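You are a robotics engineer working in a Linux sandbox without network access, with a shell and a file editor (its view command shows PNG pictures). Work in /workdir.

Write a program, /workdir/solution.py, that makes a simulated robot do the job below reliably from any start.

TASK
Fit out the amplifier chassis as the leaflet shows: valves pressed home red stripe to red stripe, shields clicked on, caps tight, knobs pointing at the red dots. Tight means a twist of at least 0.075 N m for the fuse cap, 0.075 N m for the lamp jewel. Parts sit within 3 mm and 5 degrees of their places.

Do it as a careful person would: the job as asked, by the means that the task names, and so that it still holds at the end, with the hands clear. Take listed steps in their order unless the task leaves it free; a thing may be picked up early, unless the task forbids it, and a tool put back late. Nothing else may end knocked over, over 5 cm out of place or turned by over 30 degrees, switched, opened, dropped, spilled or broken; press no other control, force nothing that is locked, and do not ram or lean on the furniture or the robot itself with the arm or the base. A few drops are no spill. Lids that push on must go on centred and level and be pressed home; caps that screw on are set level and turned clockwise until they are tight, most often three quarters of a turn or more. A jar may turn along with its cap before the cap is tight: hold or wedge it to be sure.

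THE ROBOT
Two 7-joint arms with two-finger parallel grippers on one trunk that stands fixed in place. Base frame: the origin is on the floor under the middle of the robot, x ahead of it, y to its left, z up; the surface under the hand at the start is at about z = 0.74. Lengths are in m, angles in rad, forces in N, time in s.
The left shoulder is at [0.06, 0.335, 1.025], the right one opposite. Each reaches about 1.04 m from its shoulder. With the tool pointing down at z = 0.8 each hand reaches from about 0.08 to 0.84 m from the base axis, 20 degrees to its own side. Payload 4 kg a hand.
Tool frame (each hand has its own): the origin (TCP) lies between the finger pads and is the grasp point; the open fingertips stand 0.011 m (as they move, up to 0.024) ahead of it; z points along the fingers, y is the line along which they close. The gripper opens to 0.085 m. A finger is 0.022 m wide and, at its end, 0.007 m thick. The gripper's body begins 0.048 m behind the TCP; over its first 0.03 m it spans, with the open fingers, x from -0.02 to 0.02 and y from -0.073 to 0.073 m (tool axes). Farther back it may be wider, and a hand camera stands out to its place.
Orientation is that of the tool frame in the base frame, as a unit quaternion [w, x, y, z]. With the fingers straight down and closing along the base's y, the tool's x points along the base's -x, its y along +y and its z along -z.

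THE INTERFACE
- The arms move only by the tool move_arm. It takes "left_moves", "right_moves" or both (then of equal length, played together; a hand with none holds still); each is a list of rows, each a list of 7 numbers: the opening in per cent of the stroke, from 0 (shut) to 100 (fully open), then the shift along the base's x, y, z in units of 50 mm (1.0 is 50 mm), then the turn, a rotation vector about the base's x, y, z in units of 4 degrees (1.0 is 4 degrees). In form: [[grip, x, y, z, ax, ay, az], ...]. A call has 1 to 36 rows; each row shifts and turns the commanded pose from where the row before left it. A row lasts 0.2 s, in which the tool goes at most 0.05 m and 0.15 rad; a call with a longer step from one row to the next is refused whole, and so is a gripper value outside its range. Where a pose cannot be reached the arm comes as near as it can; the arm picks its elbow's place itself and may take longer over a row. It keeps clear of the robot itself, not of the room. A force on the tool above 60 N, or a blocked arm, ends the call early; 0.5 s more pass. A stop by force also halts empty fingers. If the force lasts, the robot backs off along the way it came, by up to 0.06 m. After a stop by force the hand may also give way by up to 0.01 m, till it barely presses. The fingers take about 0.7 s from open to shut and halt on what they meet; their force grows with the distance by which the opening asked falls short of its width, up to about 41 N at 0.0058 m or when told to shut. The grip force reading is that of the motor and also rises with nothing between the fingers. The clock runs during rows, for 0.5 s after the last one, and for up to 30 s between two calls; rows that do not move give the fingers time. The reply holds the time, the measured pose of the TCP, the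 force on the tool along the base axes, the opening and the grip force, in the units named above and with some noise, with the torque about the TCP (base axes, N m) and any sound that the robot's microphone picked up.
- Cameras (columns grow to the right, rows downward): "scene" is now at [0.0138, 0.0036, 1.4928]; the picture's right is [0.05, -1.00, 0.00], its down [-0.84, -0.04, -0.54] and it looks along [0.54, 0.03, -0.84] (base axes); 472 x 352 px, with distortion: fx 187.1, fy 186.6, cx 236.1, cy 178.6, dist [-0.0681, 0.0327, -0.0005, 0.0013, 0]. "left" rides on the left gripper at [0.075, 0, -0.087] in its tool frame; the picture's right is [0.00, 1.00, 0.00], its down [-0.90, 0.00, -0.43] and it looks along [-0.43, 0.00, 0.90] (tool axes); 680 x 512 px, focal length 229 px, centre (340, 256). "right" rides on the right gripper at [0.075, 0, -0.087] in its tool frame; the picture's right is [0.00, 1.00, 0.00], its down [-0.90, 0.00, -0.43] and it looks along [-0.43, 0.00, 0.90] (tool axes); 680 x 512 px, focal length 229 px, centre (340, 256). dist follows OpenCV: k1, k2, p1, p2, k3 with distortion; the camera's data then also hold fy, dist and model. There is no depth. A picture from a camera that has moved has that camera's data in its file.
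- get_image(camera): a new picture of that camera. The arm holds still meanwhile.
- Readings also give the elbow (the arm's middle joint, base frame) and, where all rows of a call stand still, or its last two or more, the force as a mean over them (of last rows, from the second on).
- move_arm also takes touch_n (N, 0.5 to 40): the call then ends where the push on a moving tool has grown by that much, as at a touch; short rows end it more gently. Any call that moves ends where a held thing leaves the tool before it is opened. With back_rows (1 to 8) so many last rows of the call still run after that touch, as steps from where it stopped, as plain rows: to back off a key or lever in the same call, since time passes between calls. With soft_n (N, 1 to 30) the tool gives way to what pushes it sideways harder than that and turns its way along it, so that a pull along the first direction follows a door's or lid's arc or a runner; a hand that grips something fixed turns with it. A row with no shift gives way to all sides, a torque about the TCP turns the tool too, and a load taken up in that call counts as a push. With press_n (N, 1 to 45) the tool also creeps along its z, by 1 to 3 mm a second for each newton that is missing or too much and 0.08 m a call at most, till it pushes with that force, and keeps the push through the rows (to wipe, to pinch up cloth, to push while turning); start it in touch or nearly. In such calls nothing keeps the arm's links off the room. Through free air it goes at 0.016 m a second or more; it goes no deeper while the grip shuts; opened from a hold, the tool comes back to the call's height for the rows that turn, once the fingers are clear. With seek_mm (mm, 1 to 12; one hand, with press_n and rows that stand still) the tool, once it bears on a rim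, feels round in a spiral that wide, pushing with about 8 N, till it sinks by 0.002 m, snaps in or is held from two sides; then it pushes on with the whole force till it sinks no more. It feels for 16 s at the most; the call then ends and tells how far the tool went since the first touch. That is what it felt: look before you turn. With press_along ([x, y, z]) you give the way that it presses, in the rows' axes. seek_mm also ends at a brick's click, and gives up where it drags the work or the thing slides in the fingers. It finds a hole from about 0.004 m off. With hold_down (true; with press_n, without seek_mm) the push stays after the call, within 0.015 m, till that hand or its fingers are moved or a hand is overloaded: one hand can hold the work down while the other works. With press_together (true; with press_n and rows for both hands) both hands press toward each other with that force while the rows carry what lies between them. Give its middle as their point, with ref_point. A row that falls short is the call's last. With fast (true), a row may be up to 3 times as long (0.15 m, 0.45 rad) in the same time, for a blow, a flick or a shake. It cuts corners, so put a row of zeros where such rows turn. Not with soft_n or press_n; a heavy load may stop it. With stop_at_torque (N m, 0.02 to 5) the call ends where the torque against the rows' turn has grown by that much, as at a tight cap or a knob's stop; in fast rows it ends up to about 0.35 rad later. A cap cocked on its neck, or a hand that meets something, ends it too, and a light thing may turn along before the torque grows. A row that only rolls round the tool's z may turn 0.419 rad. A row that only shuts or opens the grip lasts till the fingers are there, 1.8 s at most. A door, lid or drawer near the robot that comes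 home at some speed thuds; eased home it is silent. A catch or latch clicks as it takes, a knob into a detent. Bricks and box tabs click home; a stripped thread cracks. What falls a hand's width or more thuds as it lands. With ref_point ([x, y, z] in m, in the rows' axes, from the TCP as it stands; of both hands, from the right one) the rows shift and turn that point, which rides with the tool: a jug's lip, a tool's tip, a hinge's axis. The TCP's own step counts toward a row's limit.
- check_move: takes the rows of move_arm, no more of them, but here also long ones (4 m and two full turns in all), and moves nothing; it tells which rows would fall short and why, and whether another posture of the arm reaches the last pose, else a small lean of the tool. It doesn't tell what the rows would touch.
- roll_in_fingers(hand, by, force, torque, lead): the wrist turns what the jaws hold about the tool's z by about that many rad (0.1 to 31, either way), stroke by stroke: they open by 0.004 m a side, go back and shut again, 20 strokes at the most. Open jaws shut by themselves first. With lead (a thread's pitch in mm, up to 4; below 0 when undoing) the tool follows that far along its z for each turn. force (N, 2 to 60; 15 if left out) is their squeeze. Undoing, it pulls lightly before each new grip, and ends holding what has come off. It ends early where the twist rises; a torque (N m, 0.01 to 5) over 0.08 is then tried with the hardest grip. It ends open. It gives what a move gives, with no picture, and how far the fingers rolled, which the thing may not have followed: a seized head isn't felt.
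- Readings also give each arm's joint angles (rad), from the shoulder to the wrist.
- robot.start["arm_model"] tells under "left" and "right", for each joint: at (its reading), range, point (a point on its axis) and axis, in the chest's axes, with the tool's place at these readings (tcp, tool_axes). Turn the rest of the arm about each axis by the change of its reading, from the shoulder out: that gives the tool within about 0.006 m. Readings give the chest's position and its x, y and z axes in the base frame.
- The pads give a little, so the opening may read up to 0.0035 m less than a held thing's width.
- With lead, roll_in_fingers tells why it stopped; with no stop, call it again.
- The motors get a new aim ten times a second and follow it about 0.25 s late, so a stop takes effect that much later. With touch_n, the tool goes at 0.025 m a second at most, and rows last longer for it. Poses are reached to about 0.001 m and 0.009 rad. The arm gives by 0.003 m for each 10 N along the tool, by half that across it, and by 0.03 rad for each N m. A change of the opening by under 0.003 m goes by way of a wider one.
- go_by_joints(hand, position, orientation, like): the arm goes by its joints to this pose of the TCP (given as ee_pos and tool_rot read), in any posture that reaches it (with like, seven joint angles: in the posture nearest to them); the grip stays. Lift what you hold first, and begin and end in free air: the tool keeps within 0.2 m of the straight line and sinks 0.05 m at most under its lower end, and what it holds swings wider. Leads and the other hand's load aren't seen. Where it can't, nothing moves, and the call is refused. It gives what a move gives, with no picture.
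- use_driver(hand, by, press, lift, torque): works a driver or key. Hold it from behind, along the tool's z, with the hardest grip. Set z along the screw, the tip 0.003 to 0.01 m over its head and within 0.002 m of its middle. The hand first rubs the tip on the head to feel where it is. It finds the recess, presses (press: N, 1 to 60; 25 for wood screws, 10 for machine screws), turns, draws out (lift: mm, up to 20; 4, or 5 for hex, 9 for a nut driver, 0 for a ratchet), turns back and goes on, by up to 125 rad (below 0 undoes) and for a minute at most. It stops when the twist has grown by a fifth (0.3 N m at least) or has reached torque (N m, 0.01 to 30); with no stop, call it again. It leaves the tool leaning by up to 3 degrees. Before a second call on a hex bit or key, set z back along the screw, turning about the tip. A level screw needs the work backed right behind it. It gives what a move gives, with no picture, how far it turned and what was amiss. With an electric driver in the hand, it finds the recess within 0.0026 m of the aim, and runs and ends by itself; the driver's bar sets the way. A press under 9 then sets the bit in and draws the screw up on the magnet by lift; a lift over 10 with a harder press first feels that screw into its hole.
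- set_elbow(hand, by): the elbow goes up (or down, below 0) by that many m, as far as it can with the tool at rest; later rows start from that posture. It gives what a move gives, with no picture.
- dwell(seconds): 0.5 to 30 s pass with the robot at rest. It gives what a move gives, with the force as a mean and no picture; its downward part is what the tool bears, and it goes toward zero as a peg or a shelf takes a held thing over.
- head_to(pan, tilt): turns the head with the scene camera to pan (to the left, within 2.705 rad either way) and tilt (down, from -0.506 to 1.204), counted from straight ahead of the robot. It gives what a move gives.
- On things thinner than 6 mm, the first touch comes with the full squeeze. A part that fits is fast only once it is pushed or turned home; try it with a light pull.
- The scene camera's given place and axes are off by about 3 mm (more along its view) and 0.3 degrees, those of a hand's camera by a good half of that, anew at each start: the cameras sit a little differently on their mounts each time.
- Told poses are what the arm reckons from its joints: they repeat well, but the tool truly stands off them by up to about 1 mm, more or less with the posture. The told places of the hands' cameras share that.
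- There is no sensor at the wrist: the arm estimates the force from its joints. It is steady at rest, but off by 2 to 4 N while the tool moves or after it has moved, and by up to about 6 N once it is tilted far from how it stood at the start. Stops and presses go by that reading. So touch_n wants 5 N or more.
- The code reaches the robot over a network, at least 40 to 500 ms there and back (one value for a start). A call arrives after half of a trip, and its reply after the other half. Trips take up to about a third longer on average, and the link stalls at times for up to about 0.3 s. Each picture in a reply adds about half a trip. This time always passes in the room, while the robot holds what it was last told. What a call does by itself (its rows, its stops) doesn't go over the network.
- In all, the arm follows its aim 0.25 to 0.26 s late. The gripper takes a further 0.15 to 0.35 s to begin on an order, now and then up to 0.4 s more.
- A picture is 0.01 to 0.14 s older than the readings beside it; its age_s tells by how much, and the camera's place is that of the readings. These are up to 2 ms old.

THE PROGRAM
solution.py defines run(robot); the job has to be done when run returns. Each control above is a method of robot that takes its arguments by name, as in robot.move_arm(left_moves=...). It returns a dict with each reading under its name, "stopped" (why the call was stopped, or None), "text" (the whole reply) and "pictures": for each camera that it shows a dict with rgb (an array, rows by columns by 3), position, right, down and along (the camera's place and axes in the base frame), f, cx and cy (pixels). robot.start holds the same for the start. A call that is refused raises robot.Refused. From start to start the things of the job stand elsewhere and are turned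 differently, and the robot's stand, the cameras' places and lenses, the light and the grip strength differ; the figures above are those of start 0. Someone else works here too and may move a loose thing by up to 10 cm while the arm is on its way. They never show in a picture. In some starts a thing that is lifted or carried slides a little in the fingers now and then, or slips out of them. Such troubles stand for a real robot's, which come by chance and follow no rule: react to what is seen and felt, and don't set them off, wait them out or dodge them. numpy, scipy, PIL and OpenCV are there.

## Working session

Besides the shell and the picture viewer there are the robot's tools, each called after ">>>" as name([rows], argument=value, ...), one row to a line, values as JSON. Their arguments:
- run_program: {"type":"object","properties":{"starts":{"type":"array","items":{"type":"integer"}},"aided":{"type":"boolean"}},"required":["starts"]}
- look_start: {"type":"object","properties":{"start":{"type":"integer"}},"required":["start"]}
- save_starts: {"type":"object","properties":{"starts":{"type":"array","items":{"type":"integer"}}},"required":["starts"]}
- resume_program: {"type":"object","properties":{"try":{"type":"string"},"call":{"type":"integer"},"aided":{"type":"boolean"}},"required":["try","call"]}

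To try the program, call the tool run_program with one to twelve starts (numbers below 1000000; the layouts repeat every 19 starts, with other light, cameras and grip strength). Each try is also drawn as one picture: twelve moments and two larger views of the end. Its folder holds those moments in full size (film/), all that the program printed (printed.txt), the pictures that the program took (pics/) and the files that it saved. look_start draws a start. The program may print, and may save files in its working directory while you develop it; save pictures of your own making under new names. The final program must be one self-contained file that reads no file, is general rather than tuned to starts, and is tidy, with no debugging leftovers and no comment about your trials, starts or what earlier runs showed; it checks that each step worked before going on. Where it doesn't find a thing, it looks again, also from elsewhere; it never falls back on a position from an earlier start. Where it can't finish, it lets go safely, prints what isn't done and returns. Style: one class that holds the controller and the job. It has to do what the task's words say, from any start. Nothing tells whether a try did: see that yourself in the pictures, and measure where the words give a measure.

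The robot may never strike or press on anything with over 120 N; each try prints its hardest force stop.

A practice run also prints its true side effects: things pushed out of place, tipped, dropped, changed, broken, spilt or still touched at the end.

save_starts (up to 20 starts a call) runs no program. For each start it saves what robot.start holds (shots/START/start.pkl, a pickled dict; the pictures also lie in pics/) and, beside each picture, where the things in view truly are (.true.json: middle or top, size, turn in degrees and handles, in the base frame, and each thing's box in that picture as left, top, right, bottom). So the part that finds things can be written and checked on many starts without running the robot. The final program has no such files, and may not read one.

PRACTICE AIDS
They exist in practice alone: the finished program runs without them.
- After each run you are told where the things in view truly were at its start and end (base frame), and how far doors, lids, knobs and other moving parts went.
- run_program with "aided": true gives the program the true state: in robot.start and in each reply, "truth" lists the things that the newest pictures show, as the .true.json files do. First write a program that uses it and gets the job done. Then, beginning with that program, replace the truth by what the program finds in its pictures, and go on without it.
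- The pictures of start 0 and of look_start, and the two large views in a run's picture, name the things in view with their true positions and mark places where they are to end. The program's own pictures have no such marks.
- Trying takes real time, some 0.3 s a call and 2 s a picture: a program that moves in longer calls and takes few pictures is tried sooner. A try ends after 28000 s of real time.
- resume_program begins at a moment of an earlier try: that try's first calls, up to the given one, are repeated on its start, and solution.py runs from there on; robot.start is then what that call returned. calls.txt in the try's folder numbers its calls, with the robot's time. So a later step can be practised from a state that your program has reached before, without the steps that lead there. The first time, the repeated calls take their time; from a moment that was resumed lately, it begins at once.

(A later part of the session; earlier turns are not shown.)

```bash
cd /workdir; cat src/e_job.py | sed -n 330,640p
```

```text
        self.mount[hand], origin, yaw = result
        if not self.sites:
            self.lay_out(np.append(origin[:2], BENCH_Z + CHASSIS_HEIGHT), turn(EZ, yaw))
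        self.offset[hand] = origin - self.origin
        #D log('calibrated', hand, len(pictures), self.mount[hand] * 1000, origin * 1000, yaw)
        self.aim[hand] = stance(*self.pose(hand))

    def lay_out(self, origin, axes):
        self.origin, self.axes = origin, axes
        self.furnish()
        self.sites = [Record(kind=kind, top=origin + axes @ np.array([x, y, top]) * MM, axis=EZ, way=way * MM, force=force,
                             mark=axes @ EX * (1 if kind == 'knob' else -1) if kind in MARK else None,
                             part=None, done=False, seated=False, fast=False, turned=0, tries=0)
                      for kind, places, top, way, force in STEPS for x, y, _ in places]
        self.floor = plane_grid(np.append(origin[:2], BENCH_Z + 0.004), np.eye(3), 110, 180, CELL)
        self.clutter = np.ones(self.floor.shape[:2], np.float32)

    def survey(self, hand):
        """Look over this hand's half of the bench for the leaflet's edge, the rack and the parts."""
        self.make_room(hand)
        side = SIDE[hand]
        stances = [np.array([*(self.origin + self.axes @ [x, side * y, 0.125]), 0, lean, side * yaw])
                   for x, y, lean, yaw in ((0, 0.31, -20, 50), (0.02, 0.39, 0, 90), (0.02, 0.245, 0, 270))]
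        views = self.tour(hand, stances, self.snap)
        for view in views:
            set_depth(view, furniture(self.origin, self.axes, (100, -100), None))
        self.leaflet[side < 0] = find_leaflet_edge(views, self.origin, self.axes, side)
        self.furnish()
        reach, count = (0.4, 11) if self.surveys < 2 else (0.48, 15)
        low = self.origin[:2] + [-0.22, min(-side * 0.01, side * reach)]
        high = low + [0.51, reach + 0.01]
        views += self.look_over(hand, low, high, count)
        self.rack = find_rack(views, self.origin) or self.rack
        self.furnish()
        for view in views:
            set_depth(view, self.boxes)
        #D log('survey', hand, len(views), self.leaflet, self.rack and rel(self.rack.centre))
        self.remember(views, low, high, 8)
        #D log('  ', *[f'{p.kind}{rel(middle_of(p))}{angle(p.axis, EZ):.0f}/{trust(p):.2f}' for p in self.loose if side * rel(p.top)[1] > -10]); keep('survey', **state())

    def search(self, place):
        """Look round the place where a part was last known to be."""
        low, high = np.maximum(place[:2] - 0.14, self.origin[:2] - [0.22, 1]), place[:2] + 0.14
        self.remember(self.look_over(nearer_hand(place), low, high, 6), low, high, 4)
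        #D log('search', rel(place), *[vs(p) for p in self.loose if np.linalg.norm(p.top - place) < 0.25 and trust(p) > 0.65 and p.kind == next(s.kind for s in self.sites if not s.done)]); keep('search', **state())

    def doubts_about(self, part):
        return count_at(self.doubts, part)

    def inspect(self, hand, part):
        """The part as seen from near by, and those views."""
        views, middle = self.look_at(hand, part, 4), middle_of(part)
        self.remember(views, middle[:2] - 0.06, middle[:2] + 0.06, 2)
        same = [p for p in self.loose if p.kind == part.kind and overlap(p, part)]
        if not same:
            raise Mishap(f'the {part.kind} is not there')
        fresh = settle(views, same[0], self.boxes)
        enough = (0.78 if length_of(part.kind) < 0.04 else 0.68) - 0.04 * min(self.surveys, 2.5)
        if trust(fresh) < enough - 0.1 or (trust(fresh) + trust(part)) / 2 < enough:
            self.doubts.append(middle_of(same[0]))
            #D log('unclear', hand, vs(fresh))
            raise Mishap(f'the {part.kind} is not plain to see')
        vars(same[0]).update(vars(fresh), mark=find_mark(views, fresh)[0])
        #D log('seen', hand, vs(same[0]), 'sg', find_mark(views, fresh)[1], 'was', trust(part))
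        return same[0], views

    # ------------------------------------------------------------ choosing

    def open_sites(self, kind):
        return [site for site in self.sites if site.kind == kind and not site.done]

    def pose_costs(self, hand, width, pos, axes, things, cost=0, bound=np.inf, most=None):
        """What it costs to have the hand at each of these poses, and to come there and go again opened this wide."""
        ends = np.concatenate([pos, pos - STANDOFF * axes[:, :, 2], pos + STANDOFF * EZ])
        slack = leeway(hand, ends, np.tile(axes, (3, 1, 1))).reshape(3, -1).min(0)
        cost = cost + strain(slack) + (angle(axes[:, :, 2], -EZ) / 60) ** 2
        for who, goal in self.shunned:
            there, turned = pose_of(goal)
            alike = np.einsum('pij,ij->p', axes, turned) > 1 + 2 * np.cos(np.radians(25))
            cost = cost + 2 * (who == hand) * alike * (np.linalg.norm(pos - there, axis=1) < 0.1)
        able = np.argsort(cost)[:most]
        able = able[cost[able] < bound]
        total = np.full(len(pos), np.inf)
        if len(able):
            sweep = pos[able] - np.multiply.outer(np.linspace(0, STANDOFF, 4), axes[able, :, 2])
            gaps = clearance(hand, hand_balls(width), sweep.reshape(-1, 3), np.tile(axes[able], (4, 1, 1)), things)
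            total[able] = cost[able] + tightness(gaps.reshape(4, -1).min(0))
        return total

    def clutter_at(self, points):
        """For each row of points: the share of them that is low over a spot not seen to be bare bench."""
        cells = (points - self.floor[0, 0])[..., 1::-1] / CELL
        return (lookup(self.clutter, cells) * (points[..., 2] < BENCH_Z + 0.014)).mean(-1)

    def free_spots(self, but):
        """Two places on the bench in front of the chassis, within both hands' reach, with room round them."""
        spots = np.array([(self.origin[0] - x, y, BENCH_Z) for x in (0.145, 0.165) for y in np.arange(-0.16, 0.17, 0.02)])
        ring = plane_grid(np.zeros(3), np.eye(3), 3, 3, 0.008).reshape(-1, 3)
        room = np.min([gap_to(thing, spots + 0.01 * EZ) for thing in self.scenery(but)], 0)
        order = spots[np.argsort(self.clutter_at(spots[:, None] + ring) - 20 * np.minimum(room, 0.055) + abs(spots[:, 1]))]
        return order[0], next(s for s in order if np.linalg.norm(s - order[0]) > 0.07)

    def plan_insertions(self, hand, grip, marks, things, bound):
        """For each open site and each direction that the mark may have in the hand: cost and pose of the tool there."""
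        for site in self.open_sites(grip.kind):
            if site.part and any(thing is site.part for thing in things):
                continue
            pos, axes = tool_poses(grip, site.top, EZ)
            cost = 0.4 - 2 * SIDE[hand] * self.on_chassis(site.top)[1]
            if site.kind in VALVES:
                cost = cost + 0.8 * ramp(angle(axes[:, :, 0], site.mark), 60, 150)
            cost = self.pose_costs(hand, open_width(grip.kind), pos, axes, things, cost, bound)
            k = [cost.argmin()] if marks is None else (marks @ (site.mark @ axes).T).argmax(1)
            yield Record(way='insert', site=site, cost=cost[k], pos=pos[k], axes=axes[k])

    def plan_sequels(self, hand, grip, marks, things, spots, bound=np.inf, tried=(), blind=False):
        """The ways to go on with a part in this grip. Marks lists the directions that its mark may have, if known."""
        kind, sequels = grip.kind, []
        for price, way in sorted((price + 2.5 * tried.count(way), way) for way, price in ways_on(grip).items()):
            plans = []
            if price >= bound:
                break
            if way == 'insert' and (marks is not None or kind not in MARK or blind):
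                plans = list(self.plan_insertions(hand, grip, marks, things, bound - price))
            elif way == 'pass':
                reach = [leeway(OTHER[hand], *tool_poses(grips(kind)[0], site.top + STANDOFF * EZ, EZ)).max()
                         for site in self.open_sites(kind)]
                plans = [Record(way=way, cost=np.array([0.6 + min(strain(max(reach)), 3)]))]
            elif way != 'insert':
                rests = [(s + EZ * length_of(kind), EZ) for s in spots] if way == 'stand' else [
                    (s + EZ * radius_of(kind) + axis * length_of(kind) / 2, axis) for s in spots for axis in (EX, -EX)]
                pos, axes = (np.concatenate(p) for p in zip(*(tool_poses(grip, *rest) for rest in rests)))
                cost = self.pose_costs(hand, open_width(kind), pos[::3], axes[::3], things, 0, bound - price, 16)
                k = [cost.argmin()]
                plans = [Record(way=way, cost=cost[k], pos=pos[::3][k], axes=axes[::3][k])]
            for plan in plans:
                plan.cost = plan.cost + price
                bound = min(bound, plan.cost.max())
            sequels += plans
        return sequels

    def plan_grip(self, hands, parts, in_the_way=(), bound=np.inf, blind=False, tried=()):
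        """The cheapest way for one of the hands to take one of the parts, counting what has to follow; or None.

        A blind plan takes it that a mark not seen so far will turn out to lie well.
        """
        kind, best = parts[0].kind, None
        spots, scenery = self.free_spots(parts[0]), [self.scenery(part) for part in parts]
        for least, _, grip in sorted((g.cost + min(ways_on(g).values()), k, g) for k, g in enumerate(grips(kind))):
            if least >= bound:
                break
            for hand, (part, things) in product(hands, zip(parts, scenery)):
                pos, axes, cost = grip_poses(grip, part, is_lying(part) and not in_the_way)
                tips = fingertips(pos, axes, open_width(kind))
                digging = (tips[..., 2].min(1) < lowest(kind, part.top, part.axis) + 0.0008) & (not in_the_way)
                cost = np.where(digging, np.inf, cost + 3 * self.clutter_at(tips))
                cost = self.pose_costs(hand, open_width(kind), pos, axes, things + list(in_the_way), cost, bound - least)
                if not np.isfinite(cost).any():
                    continue
                cost += grip.cost + self.chance.uniform(0, 0.7 * self.doubts_about(part) + 1e-6, len(cost))
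                marks = None if part.mark is None else part.mark @ axes
                for sequel in self.plan_sequels(hand, grip, marks, things, spots, bound - cost.min(), tried, blind):
                    total = cost + sequel.cost
                    if total.min() < bound:
                        bound, k = total.min(), total.argmin()
                        best = Record(cost=bound, hand=hand, part=part, grip=grip, pos=pos[k], axes=axes[k], way=sequel.way)
        return best

    def plan_push(self, part):
        """The hand, first stance and last stance of shut fingers that push a part toward more room; or None."""
        things, middle = self.scenery(part), middle_of(part)
        level = lowest(part.kind, part.top, part.axis) + 0.002
        for shift in shifts_to_room(part, things, self.origin[0] - 0.18):
            way = unit(shift)
            turns = [(0, 0, 0, *lean, bearing(way) + yaw) for lean in PUSH_LEANS for yaw in range(0, 360, 90)]
            spots = [(along * length_of(part.kind) * part.axis + aside * np.cross(EZ, way), back + radius_of(part.kind))
                     for along, aside, back in product((-0.33, 0, 0.33), (-0.006, 0, 0.006), (0.012, 0.018))]
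            axes = np.tile(poses_of(turns)[1], (len(spots), 1, 1))
            aside, back = (np.repeat(column, len(turns), 0) for column in zip(*spots))
            pos = middle + aside - np.outer(back, way) - reach_of_tips(0) * axes[:, :, 2]
            pos[:, 2] += level - fingertips(pos, axes, 0)[..., 2].min(1)
            poor = (glancing(part, pos, axes, shift) / 0.0025) ** 2 + 50 * abs(aside @ np.cross(EZ, way)) + abs(axes[:, :, 0] @ way)
            poor += 3 * self.clutter_at(fingertips(pos, axes, 0)) + self.chance.uniform(0, 0.5, len(poor))
            costs = {}
            for hand in SIDE:
                cost = self.pose_costs(hand, 0, pos, axes, things + [part], poor, 9)
                for share in (0.4, 0.8, 1.2):
                    cost = self.pose_costs(hand, 0, pos + share * shift, axes, things, cost, most=60)
                costs[hand] = cost
            hand = min(SIDE, key=lambda h: costs[h].min())
            k = costs[hand].argmin()
            if costs[hand][k] < 14:
                return hand, stance(pos[k], axes[k]), stance(pos[k] + 1.2 * shift, axes[k])
        return None

    # ------------------------------------------------------------ handling

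    def push_out(self, hand, first, last):
        """Push a part that is hemmed in to where the fingers can get round it."""
        #D log('push', hand, rel(first[:3]), first[3:], (last - first)[:3] * 1000)
        self.make_room(hand)
        self.set_opening(hand, 0)
        self.travel(hand, drawn_back(first))
        self.slide(hand, first, 0.005, touch_n=6)
        if self.is_at(hand, first, 0.004, 3):
            self.slide(hand, last, 0.003, touch_n=8)
            self.slide(hand, self.aim[hand] + 0.06 * (first - last))
        self.slide(hand, drawn_back(self.aim[hand]), 0.012)
        self.missing.append(self.aim[hand][:3])

    def clear_round(self, part):
        """Pick up the nearest part that hems this one in, to set it aside."""
        gaps = {k: gap_to(p, middle_of(part)) for k, p in enumerate(self.loose)
                if p is not part and p.kind in GRIP and trust(p) > 0.75}
        for other in [self.loose[k] for k in sorted(gaps, key=gaps.get) if gaps[k] < 0.03 + length_of(part.kind) / 2]:
            plan = self.plan_grip(SIDE, [other], bound=22, tried=ASIDE)
            if plan:
                other, views = self.inspect(plan.hand, other)
                plan = self.plan_grip(SIDE, [other], bound=22, tried=ASIDE)
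            if plan:
                self.doubts = []
                return self.take(plan, views)
        raise Mishap(f'no grip on the {part.kind}')

    def grasp(self, plan, views, solids):
        """Take a part as planned, after a last look from just in front of it."""
        #D log('grasp', plan.hand, 'slant', plan.grip.slant, plan.way, plan.cost, stance(plan.pos, plan.axes)[3:]); keep('grasp', plan=plan, **state())
        hand, part, kind = plan.hand, plan.part, plan.part.kind
        self.make_room(hand)
        self.set_opening(hand, open_width(kind))
        self.travel(hand, drawn_back(stance(plan.pos, plan.axes)))
        view = self.snap(hand)
        glimpse = polish([view], kind, middle_of(part), part.axis, None, 'shift', (0.6,))
        if trust(glimpse) < 0.45 and solids and not self.doubts_about(part):
            self.doubts.append(middle_of(part))
            raise Mishap(f'the {kind} seems to have been moved')
        views = views + [view, view]
        fresh = settle(views, part, solids) if solids else polish(views, kind, middle_of(part), part.axis, None, 'free', (1, 0.4))
        fresh.mark, _ = find_mark(views[:-1], fresh)
        #D log('  glimpse', trust(glimpse), vs(fresh))
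        tilt = swing(part.axis, fresh.axis)
        goal = stance(middle_of(fresh) + tilt @ (plan.pos - middle_of(part)), tilt @ plan.axes)
        self.arrive(hand, drawn_back(goal, STANDOFF - 0.01))
        self.slide(hand, goal, 0.005, touch_n=8)
        if self.is_at(hand, goal, 0.0025 if self.read['stopped'] and plan.grip.slant > 60 else 0.004, 3):
            if self.read['stopped']:
                self.slide(hand, drawn_back(self.aim[hand], 0.001))
            self.set_opening(hand, 0)
            #D log('  shut', self.width(hand) * 1000, self.read[hand + '_grasp_force'], 'off', (self.pose(hand)[0] - goal[:3]) * 1000, 'F', self.read[hand + '_ft_force'])
            if 1.3 * radius_of(kind) < self.width(hand) < 2 * radius_of(kind) + 0.003:
                return self.note_hold(hand, fresh, plan.grip)
        #D log('  missed', 'off', (self.pose(hand)[0] - goal[:3]) * 1000, 'F', self.read[hand + '_ft_force'], self.read[hand + '_ft_torque'])
        self.note_miss(part)
        self.shunned += [(hand, goal), (hand, goal + [0, 0, 0, 0, 0, 180])]
        self.let_go(hand, kind)
        raise Mishap(f'the fingers missed the {kind}')

    def note_hold(self, hand, part, grip):
        """Note how the part lies in the hand; the fingers have brought it into the plane between them."""
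        pos, axes = self.pose(hand)
        held = placed(part, -axes.T @ pos, axes.T)
        held.top, held.axis = held.top * [1, 0, 1], unit(held.axis * [1, 0, 1])
        if held.mark is not None:
            held.mark = unit(held.mark - held.axis * (held.mark @ held.axis))
        held.slant, held.free, held.width, held.failed = grip.slant, grip.free, self.width(hand), []
        self.held[hand] = held

    def let_go(self, hand, kind):
        self.held[hand] = None
        self.set_opening(hand, open_width(kind))
        self.slide(hand, drawn_back(self.aim[hand]), 0.012)

    def pick_up(self, kind):
        parts = [p for p in self.loose if p.kind == kind and self.doubts_about(p) < (3 if trust(p) > 0.75 else 1)]
        parts = sorted(parts, key=lambda p: 0.1 * self.doubts_about(p) - trust(p))[:len(self.open_sites(kind))]
        if not parts:
            self.doubts = []
            for hand in SIDE:
                self.survey(hand)
            self.surveys += 1
            return
        sure = [p for p in parts if trust(p) > 0.8] or parts[:1]
        plan = self.plan_grip(SIDE, [p for p in sure if self.is_astray(p)] or sure, blind=True)
        part, views = self.inspect(plan.hand, plan.part) if plan else self.inspect(nearer_hand(sure[0].top), sure[0])
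        plan = self.plan_grip(SIDE, [part])
        push = self.plan_push(part) if self.wants_push(part, plan) else None
        if plan and not push:
            return self.take(plan, views)
        #D keep('nogrip', part=part, **state())
        self.note_miss(part)
        if push:
            self.push_out(*push)
        else:
            self.clear_round(part)

    def wants_push(self, part, plan):
        """Whether to push the part before gripping it. Where one means keeps failing, the others get their turn."""
        misses = count_at(self.misses, part) % 3
        if not plan:
            return misses < 2
        gap = clearance(plan.hand, hand_balls(open_width(part.kind)), plan.pos[None], plan.axes[None], self.scenery(part))
        return misses == (0 if is_lying(part) and gap[0] < 0.003 else 2)

    def note_miss(self, part):
        self.doubts.append(middle_of(part))
        self.misses.append(middle_of(part))

    def take(self, plan, views):
        self.grasp(plan, views, self.boxes)
        self.loose = [p for p in self.loose if p is not plan.part]
        self.slide(plan.hand, self.aim[plan.hand] + 0.03 * UP, 0.005, touch_n=15)
```

```bash
cd /workdir; cat src/e_job.py | sed -n 640,920p
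```

```text
        self.slide(plan.hand, self.aim[plan.hand] + 0.03 * UP, 0.005, touch_n=15)

    def bring_on(self, hand):
        """Take the held part one step nearer to its place."""
        held = self.held[hand]
        self.make_room(hand)
        marks = None if held.mark is None else held.mark[None]
        plans = self.plan_sequels(hand, held, marks, self.scenery(), self.free_spots(None), tried=held.failed)
        plan = min(plans, key=lambda p: p.cost[0])
        if not np.isfinite(plan.cost[0]):
            raise Mishap(f'no way on with the {held.kind}')
        held.failed.append(plan.way)
        #D log('on', hand, plan.way, plan.cost[0], stance(plan.pos[0], plan.axes[0])[3:] if plan.way != 'pass' else ''); keep('on', plan=plan, **state())
        if plan.way == 'insert':
            self.insert(hand, plan.site, plan.axes[0])
        elif plan.way == 'pass':
            self.pass_on(hand)
        else:
            self.set_down(hand, stance(plan.pos[0], plan.axes[0]))

    def set_down(self, hand, goal):
        held = self.held[hand]
        self.travel(hand, goal + 0.018 * UP)
        self.slide(hand, goal - 0.004 * UP, 0.003, touch_n=5)
        part = placed(held, *self.pose(hand))
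        part.top[2] += BENCH_Z - lowest(part.kind, part.top, part.axis)
        self.loose.append(Record(kind=part.kind, top=part.top, axis=part.axis, mark=part.mark, score=CLEAR[part.kind]))
        #D log('  down', vs(self.loose[-1]), 'above', (self.pose(hand)[0][2] - goal[2]) * 1000)
        self.let_go(hand, held.kind)

    def plan_meeting(self, giver):
        """Where the giver should hold its part for the other hand to take it, and how that hand will."""
        held, meetings, best = self.held[giver], [], None
        for z, tilt in product((0.11, 0.16), (-45, -20, 0, 20, 45, 70, 90)):
            axis = turn(EX, SIDE[giver] * tilt) @ EZ
            middle = np.array([min(self.origin[0] - 0.13, 0.46), 0, BENCH_Z + z])
            pos, axes = tool_poses(held, middle + axis * length_of(held.kind) / 2, axis)
            cost = 3 * z + ramp(SIDE[giver] * axes[:, 1, 2], -0.3, 0.3)
            cost = self.pose_costs(giver, open_width(held.kind), pos, axes, self.scenery(), cost)
            meetings.append((cost.min(), stance(pos[cost.argmin()], axes[cost.argmin()])))
        for cost, goal in sorted(meetings, key=lambda m: m[0]):
            hand = [placed(b, *pose_of(goal)) for b in hand_boxes(open_width(held.kind))]
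            plan = self.plan_grip([OTHER[giver]], [placed(held, *pose_of(goal))], hand, (best[0] if best else 14) - cost, blind=True)
            if plan:
                best = cost + plan.cost, goal, plan
        if not best:
            raise Mishap(f'the {held.kind} cannot be passed on')
        return best[1:]

    def pass_on(self, giver):
        taker, held = OTHER[giver], self.held[giver]
        goal, plan = self.plan_meeting(giver)
        self.travel(giver, goal)
        part = placed(held, *self.pose(giver))
        lean = stance(plan.pos, plan.axes)[3:5]
        views = self.look_at(taker, part, 3, [lean, lean / 2, (0, 0), lean / 2 + (0, 25), lean / 2 - (0, 25)])
        fits = [polish(views, held.kind, middle_of(part) - slid * part.axis, end * part.axis, None, 'free')
                for slid, end in product((0, 0.006), (1, -1))]
        part = max(fits, key=lambda fit: appeal(views, fit) + 0.04 * fit.axis @ part.axis)
        part.mark, _ = find_mark(views, part)
        #D log('  in air', goal[3:], vs(part), 'moved', (part.top - placed(held, *self.pose(giver)).top) * 1000)
        plan = self.plan_grip([taker], [part], self.other_hand(taker)) if trust(part) > 0.55 else None
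        if not plan:
            raise Mishap(f'the {held.kind} cannot be taken over')
        self.grasp(plan, views, None)
        self.let_go(giver, held.kind)

    def study_load(self, hand, view):
        """Note how the held part has turned in the fingers, if the view shows that well enough."""
        held, (pos, axes) = self.held[hand], self.pose(hand)
        part = placed(held, pos, axes)
        if part.mark is not None:
            mark, doubt = refine_mark([(view, part)], part.mark)
            #D log('  load', vs(part), 'turned', wrap(bearing(mark) - bearing(part.mark)), 'sg', doubt)
            if doubt < 2 and angle(mark, part.mark) > (0 if held.kind == 'knob' else 5):
                held.mark = axes.T @ mark

    def seat_stance(self, hand, site, axes):
        """The tool's stance, turned about as these axes are, at which the held part sits in its place."""
        held = self.held[hand]
        axes = swing(axes @ held.axis, EZ) @ axes
        if site.mark is not None and held.mark is not None:
            axes = turn(EZ, bearing(site.mark) - bearing(axes @ held.mark)) @ axes
        return stance(site.top - axes @ held.top, axes)

    def insert(self, hand, site, axes):
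        self.travel(hand, self.seat_stance(hand, site, axes) + (site.way + 0.012) * UP)
        view = self.snap(hand)
        self.study_load(hand, view)
        seat = self.seat_stance(hand, site, axes)
        misses = [seen - self.origin - self.axes @ place for place, seen in sight_landmarks(view, self.origin, self.axes, 0.004)]
        #D log('  hover', vs(placed(self.held[hand], *self.pose(hand))), 'marks', len(misses), np.median(misses, 0) * 1000 if misses else '')
        if len(misses) > 1:
            seat[:2] += np.median(misses, 0)[:2]
        for twist in (0, 7, -7) if site.kind in VALVES else (0, 0):
            goal = seat + [0, 0, 0, 0, 0, twist]
            self.arrive(hand, goal + (site.way + 0.009) * UP)
            if self.drive_home(hand, site, goal):
                return self.finish(hand, site)
            self.slide(hand, self.aim[hand] + (site.way + 0.004) * UP, 0.004, touch_n=30)
        raise Mishap(f'the {site.kind} did not go in')

    def drive_home(self, hand, site, seat):
        """Lower the held part into its place and press it; returns whether it snapped in or, if silent, went in."""
        def height():
            return self.pose(hand)[0][2] - seat[2]

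        self.snapped = False
        self.slide(hand, seat - 0.004 * UP, 0.004, touch_n=6)
        #D log('  touch', (self.pose(hand)[0] - seat[:3]) * 1000, self.snapped, self.read[hand + '_ft_force'])
        if height() < -0.003 and not self.snapped:
            return False
        if height() < 0.009 and not self.snapped:
            self.press_home(hand, site, site.force)
            #D log('  press', (self.pose(hand)[0] - seat[:3]) * 1000, self.snapped, self.read[hand + '_ft_force'])
        if not (height() < 0.004 if site.kind in SILENT else self.snapped):
            self.press(hand, site.force, seek_mm=3)
            #D log('  seek', (self.pose(hand)[0] - seat[:3]) * 1000, self.snapped, self.read[hand + '_ft_force'])
        return -0.003 < height() < 0.009 if site.kind in SILENT else self.snapped

    def press_home(self, hand, site, force):
        """Press the held part into its place. The arm gives sideways under the load, so a valve is set upright again."""
        before = self.aim[hand][:2]
        self.press(hand, force)
        if self.snapped and site.kind in VALVES and np.linalg.norm(self.aim[hand][:2] - before) > 0.001:
            #D log('  upright', (self.aim[hand][:2] - before) * 1000)
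            self.slide(hand, np.append(before, self.aim[hand][2:]))

    def roll(self, hand, site, by, **options):
        """Turn a cap between the fingers along its thread, and count how far it has been turned."""
        self.held[hand] = None
        self.take_in(hand, self.robot.roll_in_fingers(hand=hand, by=by, force=15, lead=float(np.sign(by)), **options), False)
        self.opening[hand] = self.width(hand)
        site.turned += np.copysign(float(re.search(r'fingers rolled: (\S+)', self.read['text'])[1]), by)

    def screw_down(self, hand, site):
        """Turn the cap till the twist shows it tight. One that binds at once is cocked, not tight."""
        for _ in range(4):
            self.roll(hand, site, 14, torque=TIGHT)
            if 'rose to the torque' in self.read['text']:
                return site.turned > LEAST_TURN
        return False

    def finish(self, hand, site):
        """Tighten the part if it screws on, let go of it and see how it sits."""
        site.part = Record(kind=site.kind, top=site.top, axis=EZ, mark=site.mark)
        site.tries += 1
        site.fast = self.screw_down(hand, site) if site.kind in SCREWED else site.kind == 'fuse' or self.snapped
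        self.let_go(hand, site.kind)
        self.check(site, [self.snap(hand)] + self.look_at(hand, site.part, 2))

    def check(self, site, views):
        """Measure the part at a site, and note whether it sits as it should."""
        kind, middle = site.kind, middle_of(site)
        part = polish(views, kind, middle, EZ, None, 'slide', (0.8, 0.4, 0.2))
        other = max((polish(views, kind, middle + dz * EZ, EZ, None, 'free') for dz in (0.002, 0.007, 0.014)), key=trust)
        #D gain = trust(other) - trust(part)
        if trust(other) > trust(part) + (0.15 if site.fast else 0.05) and other.top[2] > site.top[2] - 0.003:
            part = other
        site.seated = np.linalg.norm(middle_of(part) - middle) < 0.0027 and angle(part.axis, EZ) < 4.5
        part.mark, doubt = find_mark(views, part)
        if site.seated and part.mark is not None and kind in VALVES[1:]:
            part.mark = match_stripes(views, site, part.mark)
        site.part, site.done = part, False
        #D log('check', vs(part), 'sg', doubt, 'off', (part.top - site.top) * 1000, 'other', gain, (middle_of(other) - middle) * 1000, angle(other.axis, EZ), site.fast); keep('check', site=site, **state())
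        if trust(part) < 0.45:
            site.part = None
            self.missing.append(site.top)
            return
        patience = min(site.tries - 1, 3)
        aligned = site.mark is None or part.mark is not None and angle(part.mark, site.mark) + doubt < 2.5 + 0.6 * patience
        site.done = site.seated and aligned and (site.fast or patience == 3 and kind not in SCREWED)

    def correct(self, site):
        """Take hold of a part that sits badly, and set it right in its place or lift it out for a new try."""
        plan = self.plan_grip(SIDE, [site.part])
        views = self.look_at(plan.hand if plan else nearer_hand(site.top), site.part, 3)
        self.check(site, views)
        if site.done or not site.part:
            return
        plan = self.plan_grip(SIDE, [site.part])
        if not plan:
            raise Mishap(f'no grip on the {site.kind}')
        self.snapped = site.fast
        self.grasp(plan, views, None)
        hand, near = plan.hand, np.linalg.norm(site.part.top - site.top) < 0.006
        if plan.way == 'insert' and near and site.kind not in SCREWED and (site.tries % 3 or site.seated and site.fast):
            seat = self.seat_stance(hand, site, plan.axes)
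            self.slide(hand, np.concatenate([self.aim[hand][:3] if site.seated else [*seat[:2], self.aim[hand][2]], seat[3:]]))
            if not (site.seated and self.snapped):
                self.press_home(hand, site, site.force + 4)
            return self.finish(hand, site)
        if site.turned:
            held = self.held[hand]
            self.roll(hand, site, -min(site.turned, 13) - 2)
            self.set_opening(hand, 0)
            self.held[hand], site.turned = held, 0
        site.part = None
        self.slide(hand, self.aim[hand] + (site.way + 0.012) * UP, 0.004, touch_n=35)

    # ------------------------------------------------------------ the steps

    def holder(self):
        return next((hand for hand in SIDE if self.held[hand]), None)

    def fit_all(self, kind):
        """Fill every site of this kind; returns whether that was achieved."""
        self.shunned = []
        for _ in range(36 + 6 * len(self.open_sites(kind))):
            misfits = [site for site in self.open_sites(kind) if site.part]
            try:
                for hand in SIDE:
                    if self.is_wound(hand, 1.45):
                        self.park(hand)
                holder = self.holder()
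                if holder and self.held[holder].kind == kind:
                    self.bring_on(holder)
                elif holder:
                    self.put_down(holder)
                elif self.missing:
                    self.search(self.missing.pop())
                elif misfits:
                    self.correct(misfits[0])
                elif self.open_sites(kind) and self.surveys < 5:
                    self.pick_up(kind)
                else:
                    break
            except self.troubles as trouble:
                #D if not isinstance(trouble, Mishap): log(traceback.format_exc()); print0('CRASH')
                print(f'{kind}: {trouble}')
        return not self.open_sites(kind)

    def do_job(self):
        self.find_chassis()
        for hand in SIDE:
            self.calibrate_hand(hand)
            self.survey(hand)
        self.surveys = 1
        for kind, *_ in STEPS:
            if not self.fit_all(kind):
                return

    def put_down(self, hand):
        """Stand or lay the held part on a free spot of the bench."""
        plans = self.plan_sequels(hand, self.held[hand], None, self.scenery(), self.free_spots(None), tried=ASIDE)
        plan = min((p for p in plans if p.way in ('stand', 'lay')), key=lambda p: p.cost[0])
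        if not np.isfinite(plan.cost[0]):
            raise Mishap(f'no place for the {self.held[hand].kind}')
        self.set_down(hand, stance(plan.pos[0], plan.axes[0]))

    def lower_and_release(self, hand):
        self.slide(hand, np.concatenate([self.aim[hand][:2], [BENCH_Z], self.aim[hand][3:]]), 0.005, touch_n=5)
        self.let_go(hand, self.held[hand].kind)

    def stand_clear(self):
        """Put down whatever is still held and take both hands away from the work."""
        for hand in sorted(SIDE, key=lambda h: bool(self.held[h])):
            for release in (self.put_down, self.put_down, self.put_down, self.lower_and_release, self.lower_and_release):
                try:
                    if self.held[hand]:
                        release(hand)
                    self.park(hand)
                    break
                except self.troubles as trouble:
                    #D if not isinstance(trouble, Mishap): log(traceback.format_exc()); print0('CRASH')
                    print(f'{hand} hand: {trouble}')

    def run(self):
        try:
            self.do_job()
        except Exception as trouble:
            #D if not isinstance(trouble, Mishap): log(traceback.format_exc()); print0('CRASH')
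            print(f'stopped: {trouble}')
        if self.boxes:
            self.stand_clear()
        left = [kind for kind, *_ in STEPS if self.open_sites(kind) or not self.sites]
        print('not done: ' + ', '.join(left) if left else 'all parts are fitted')


def run(robot):
    ChassisFitter(robot).run()
```

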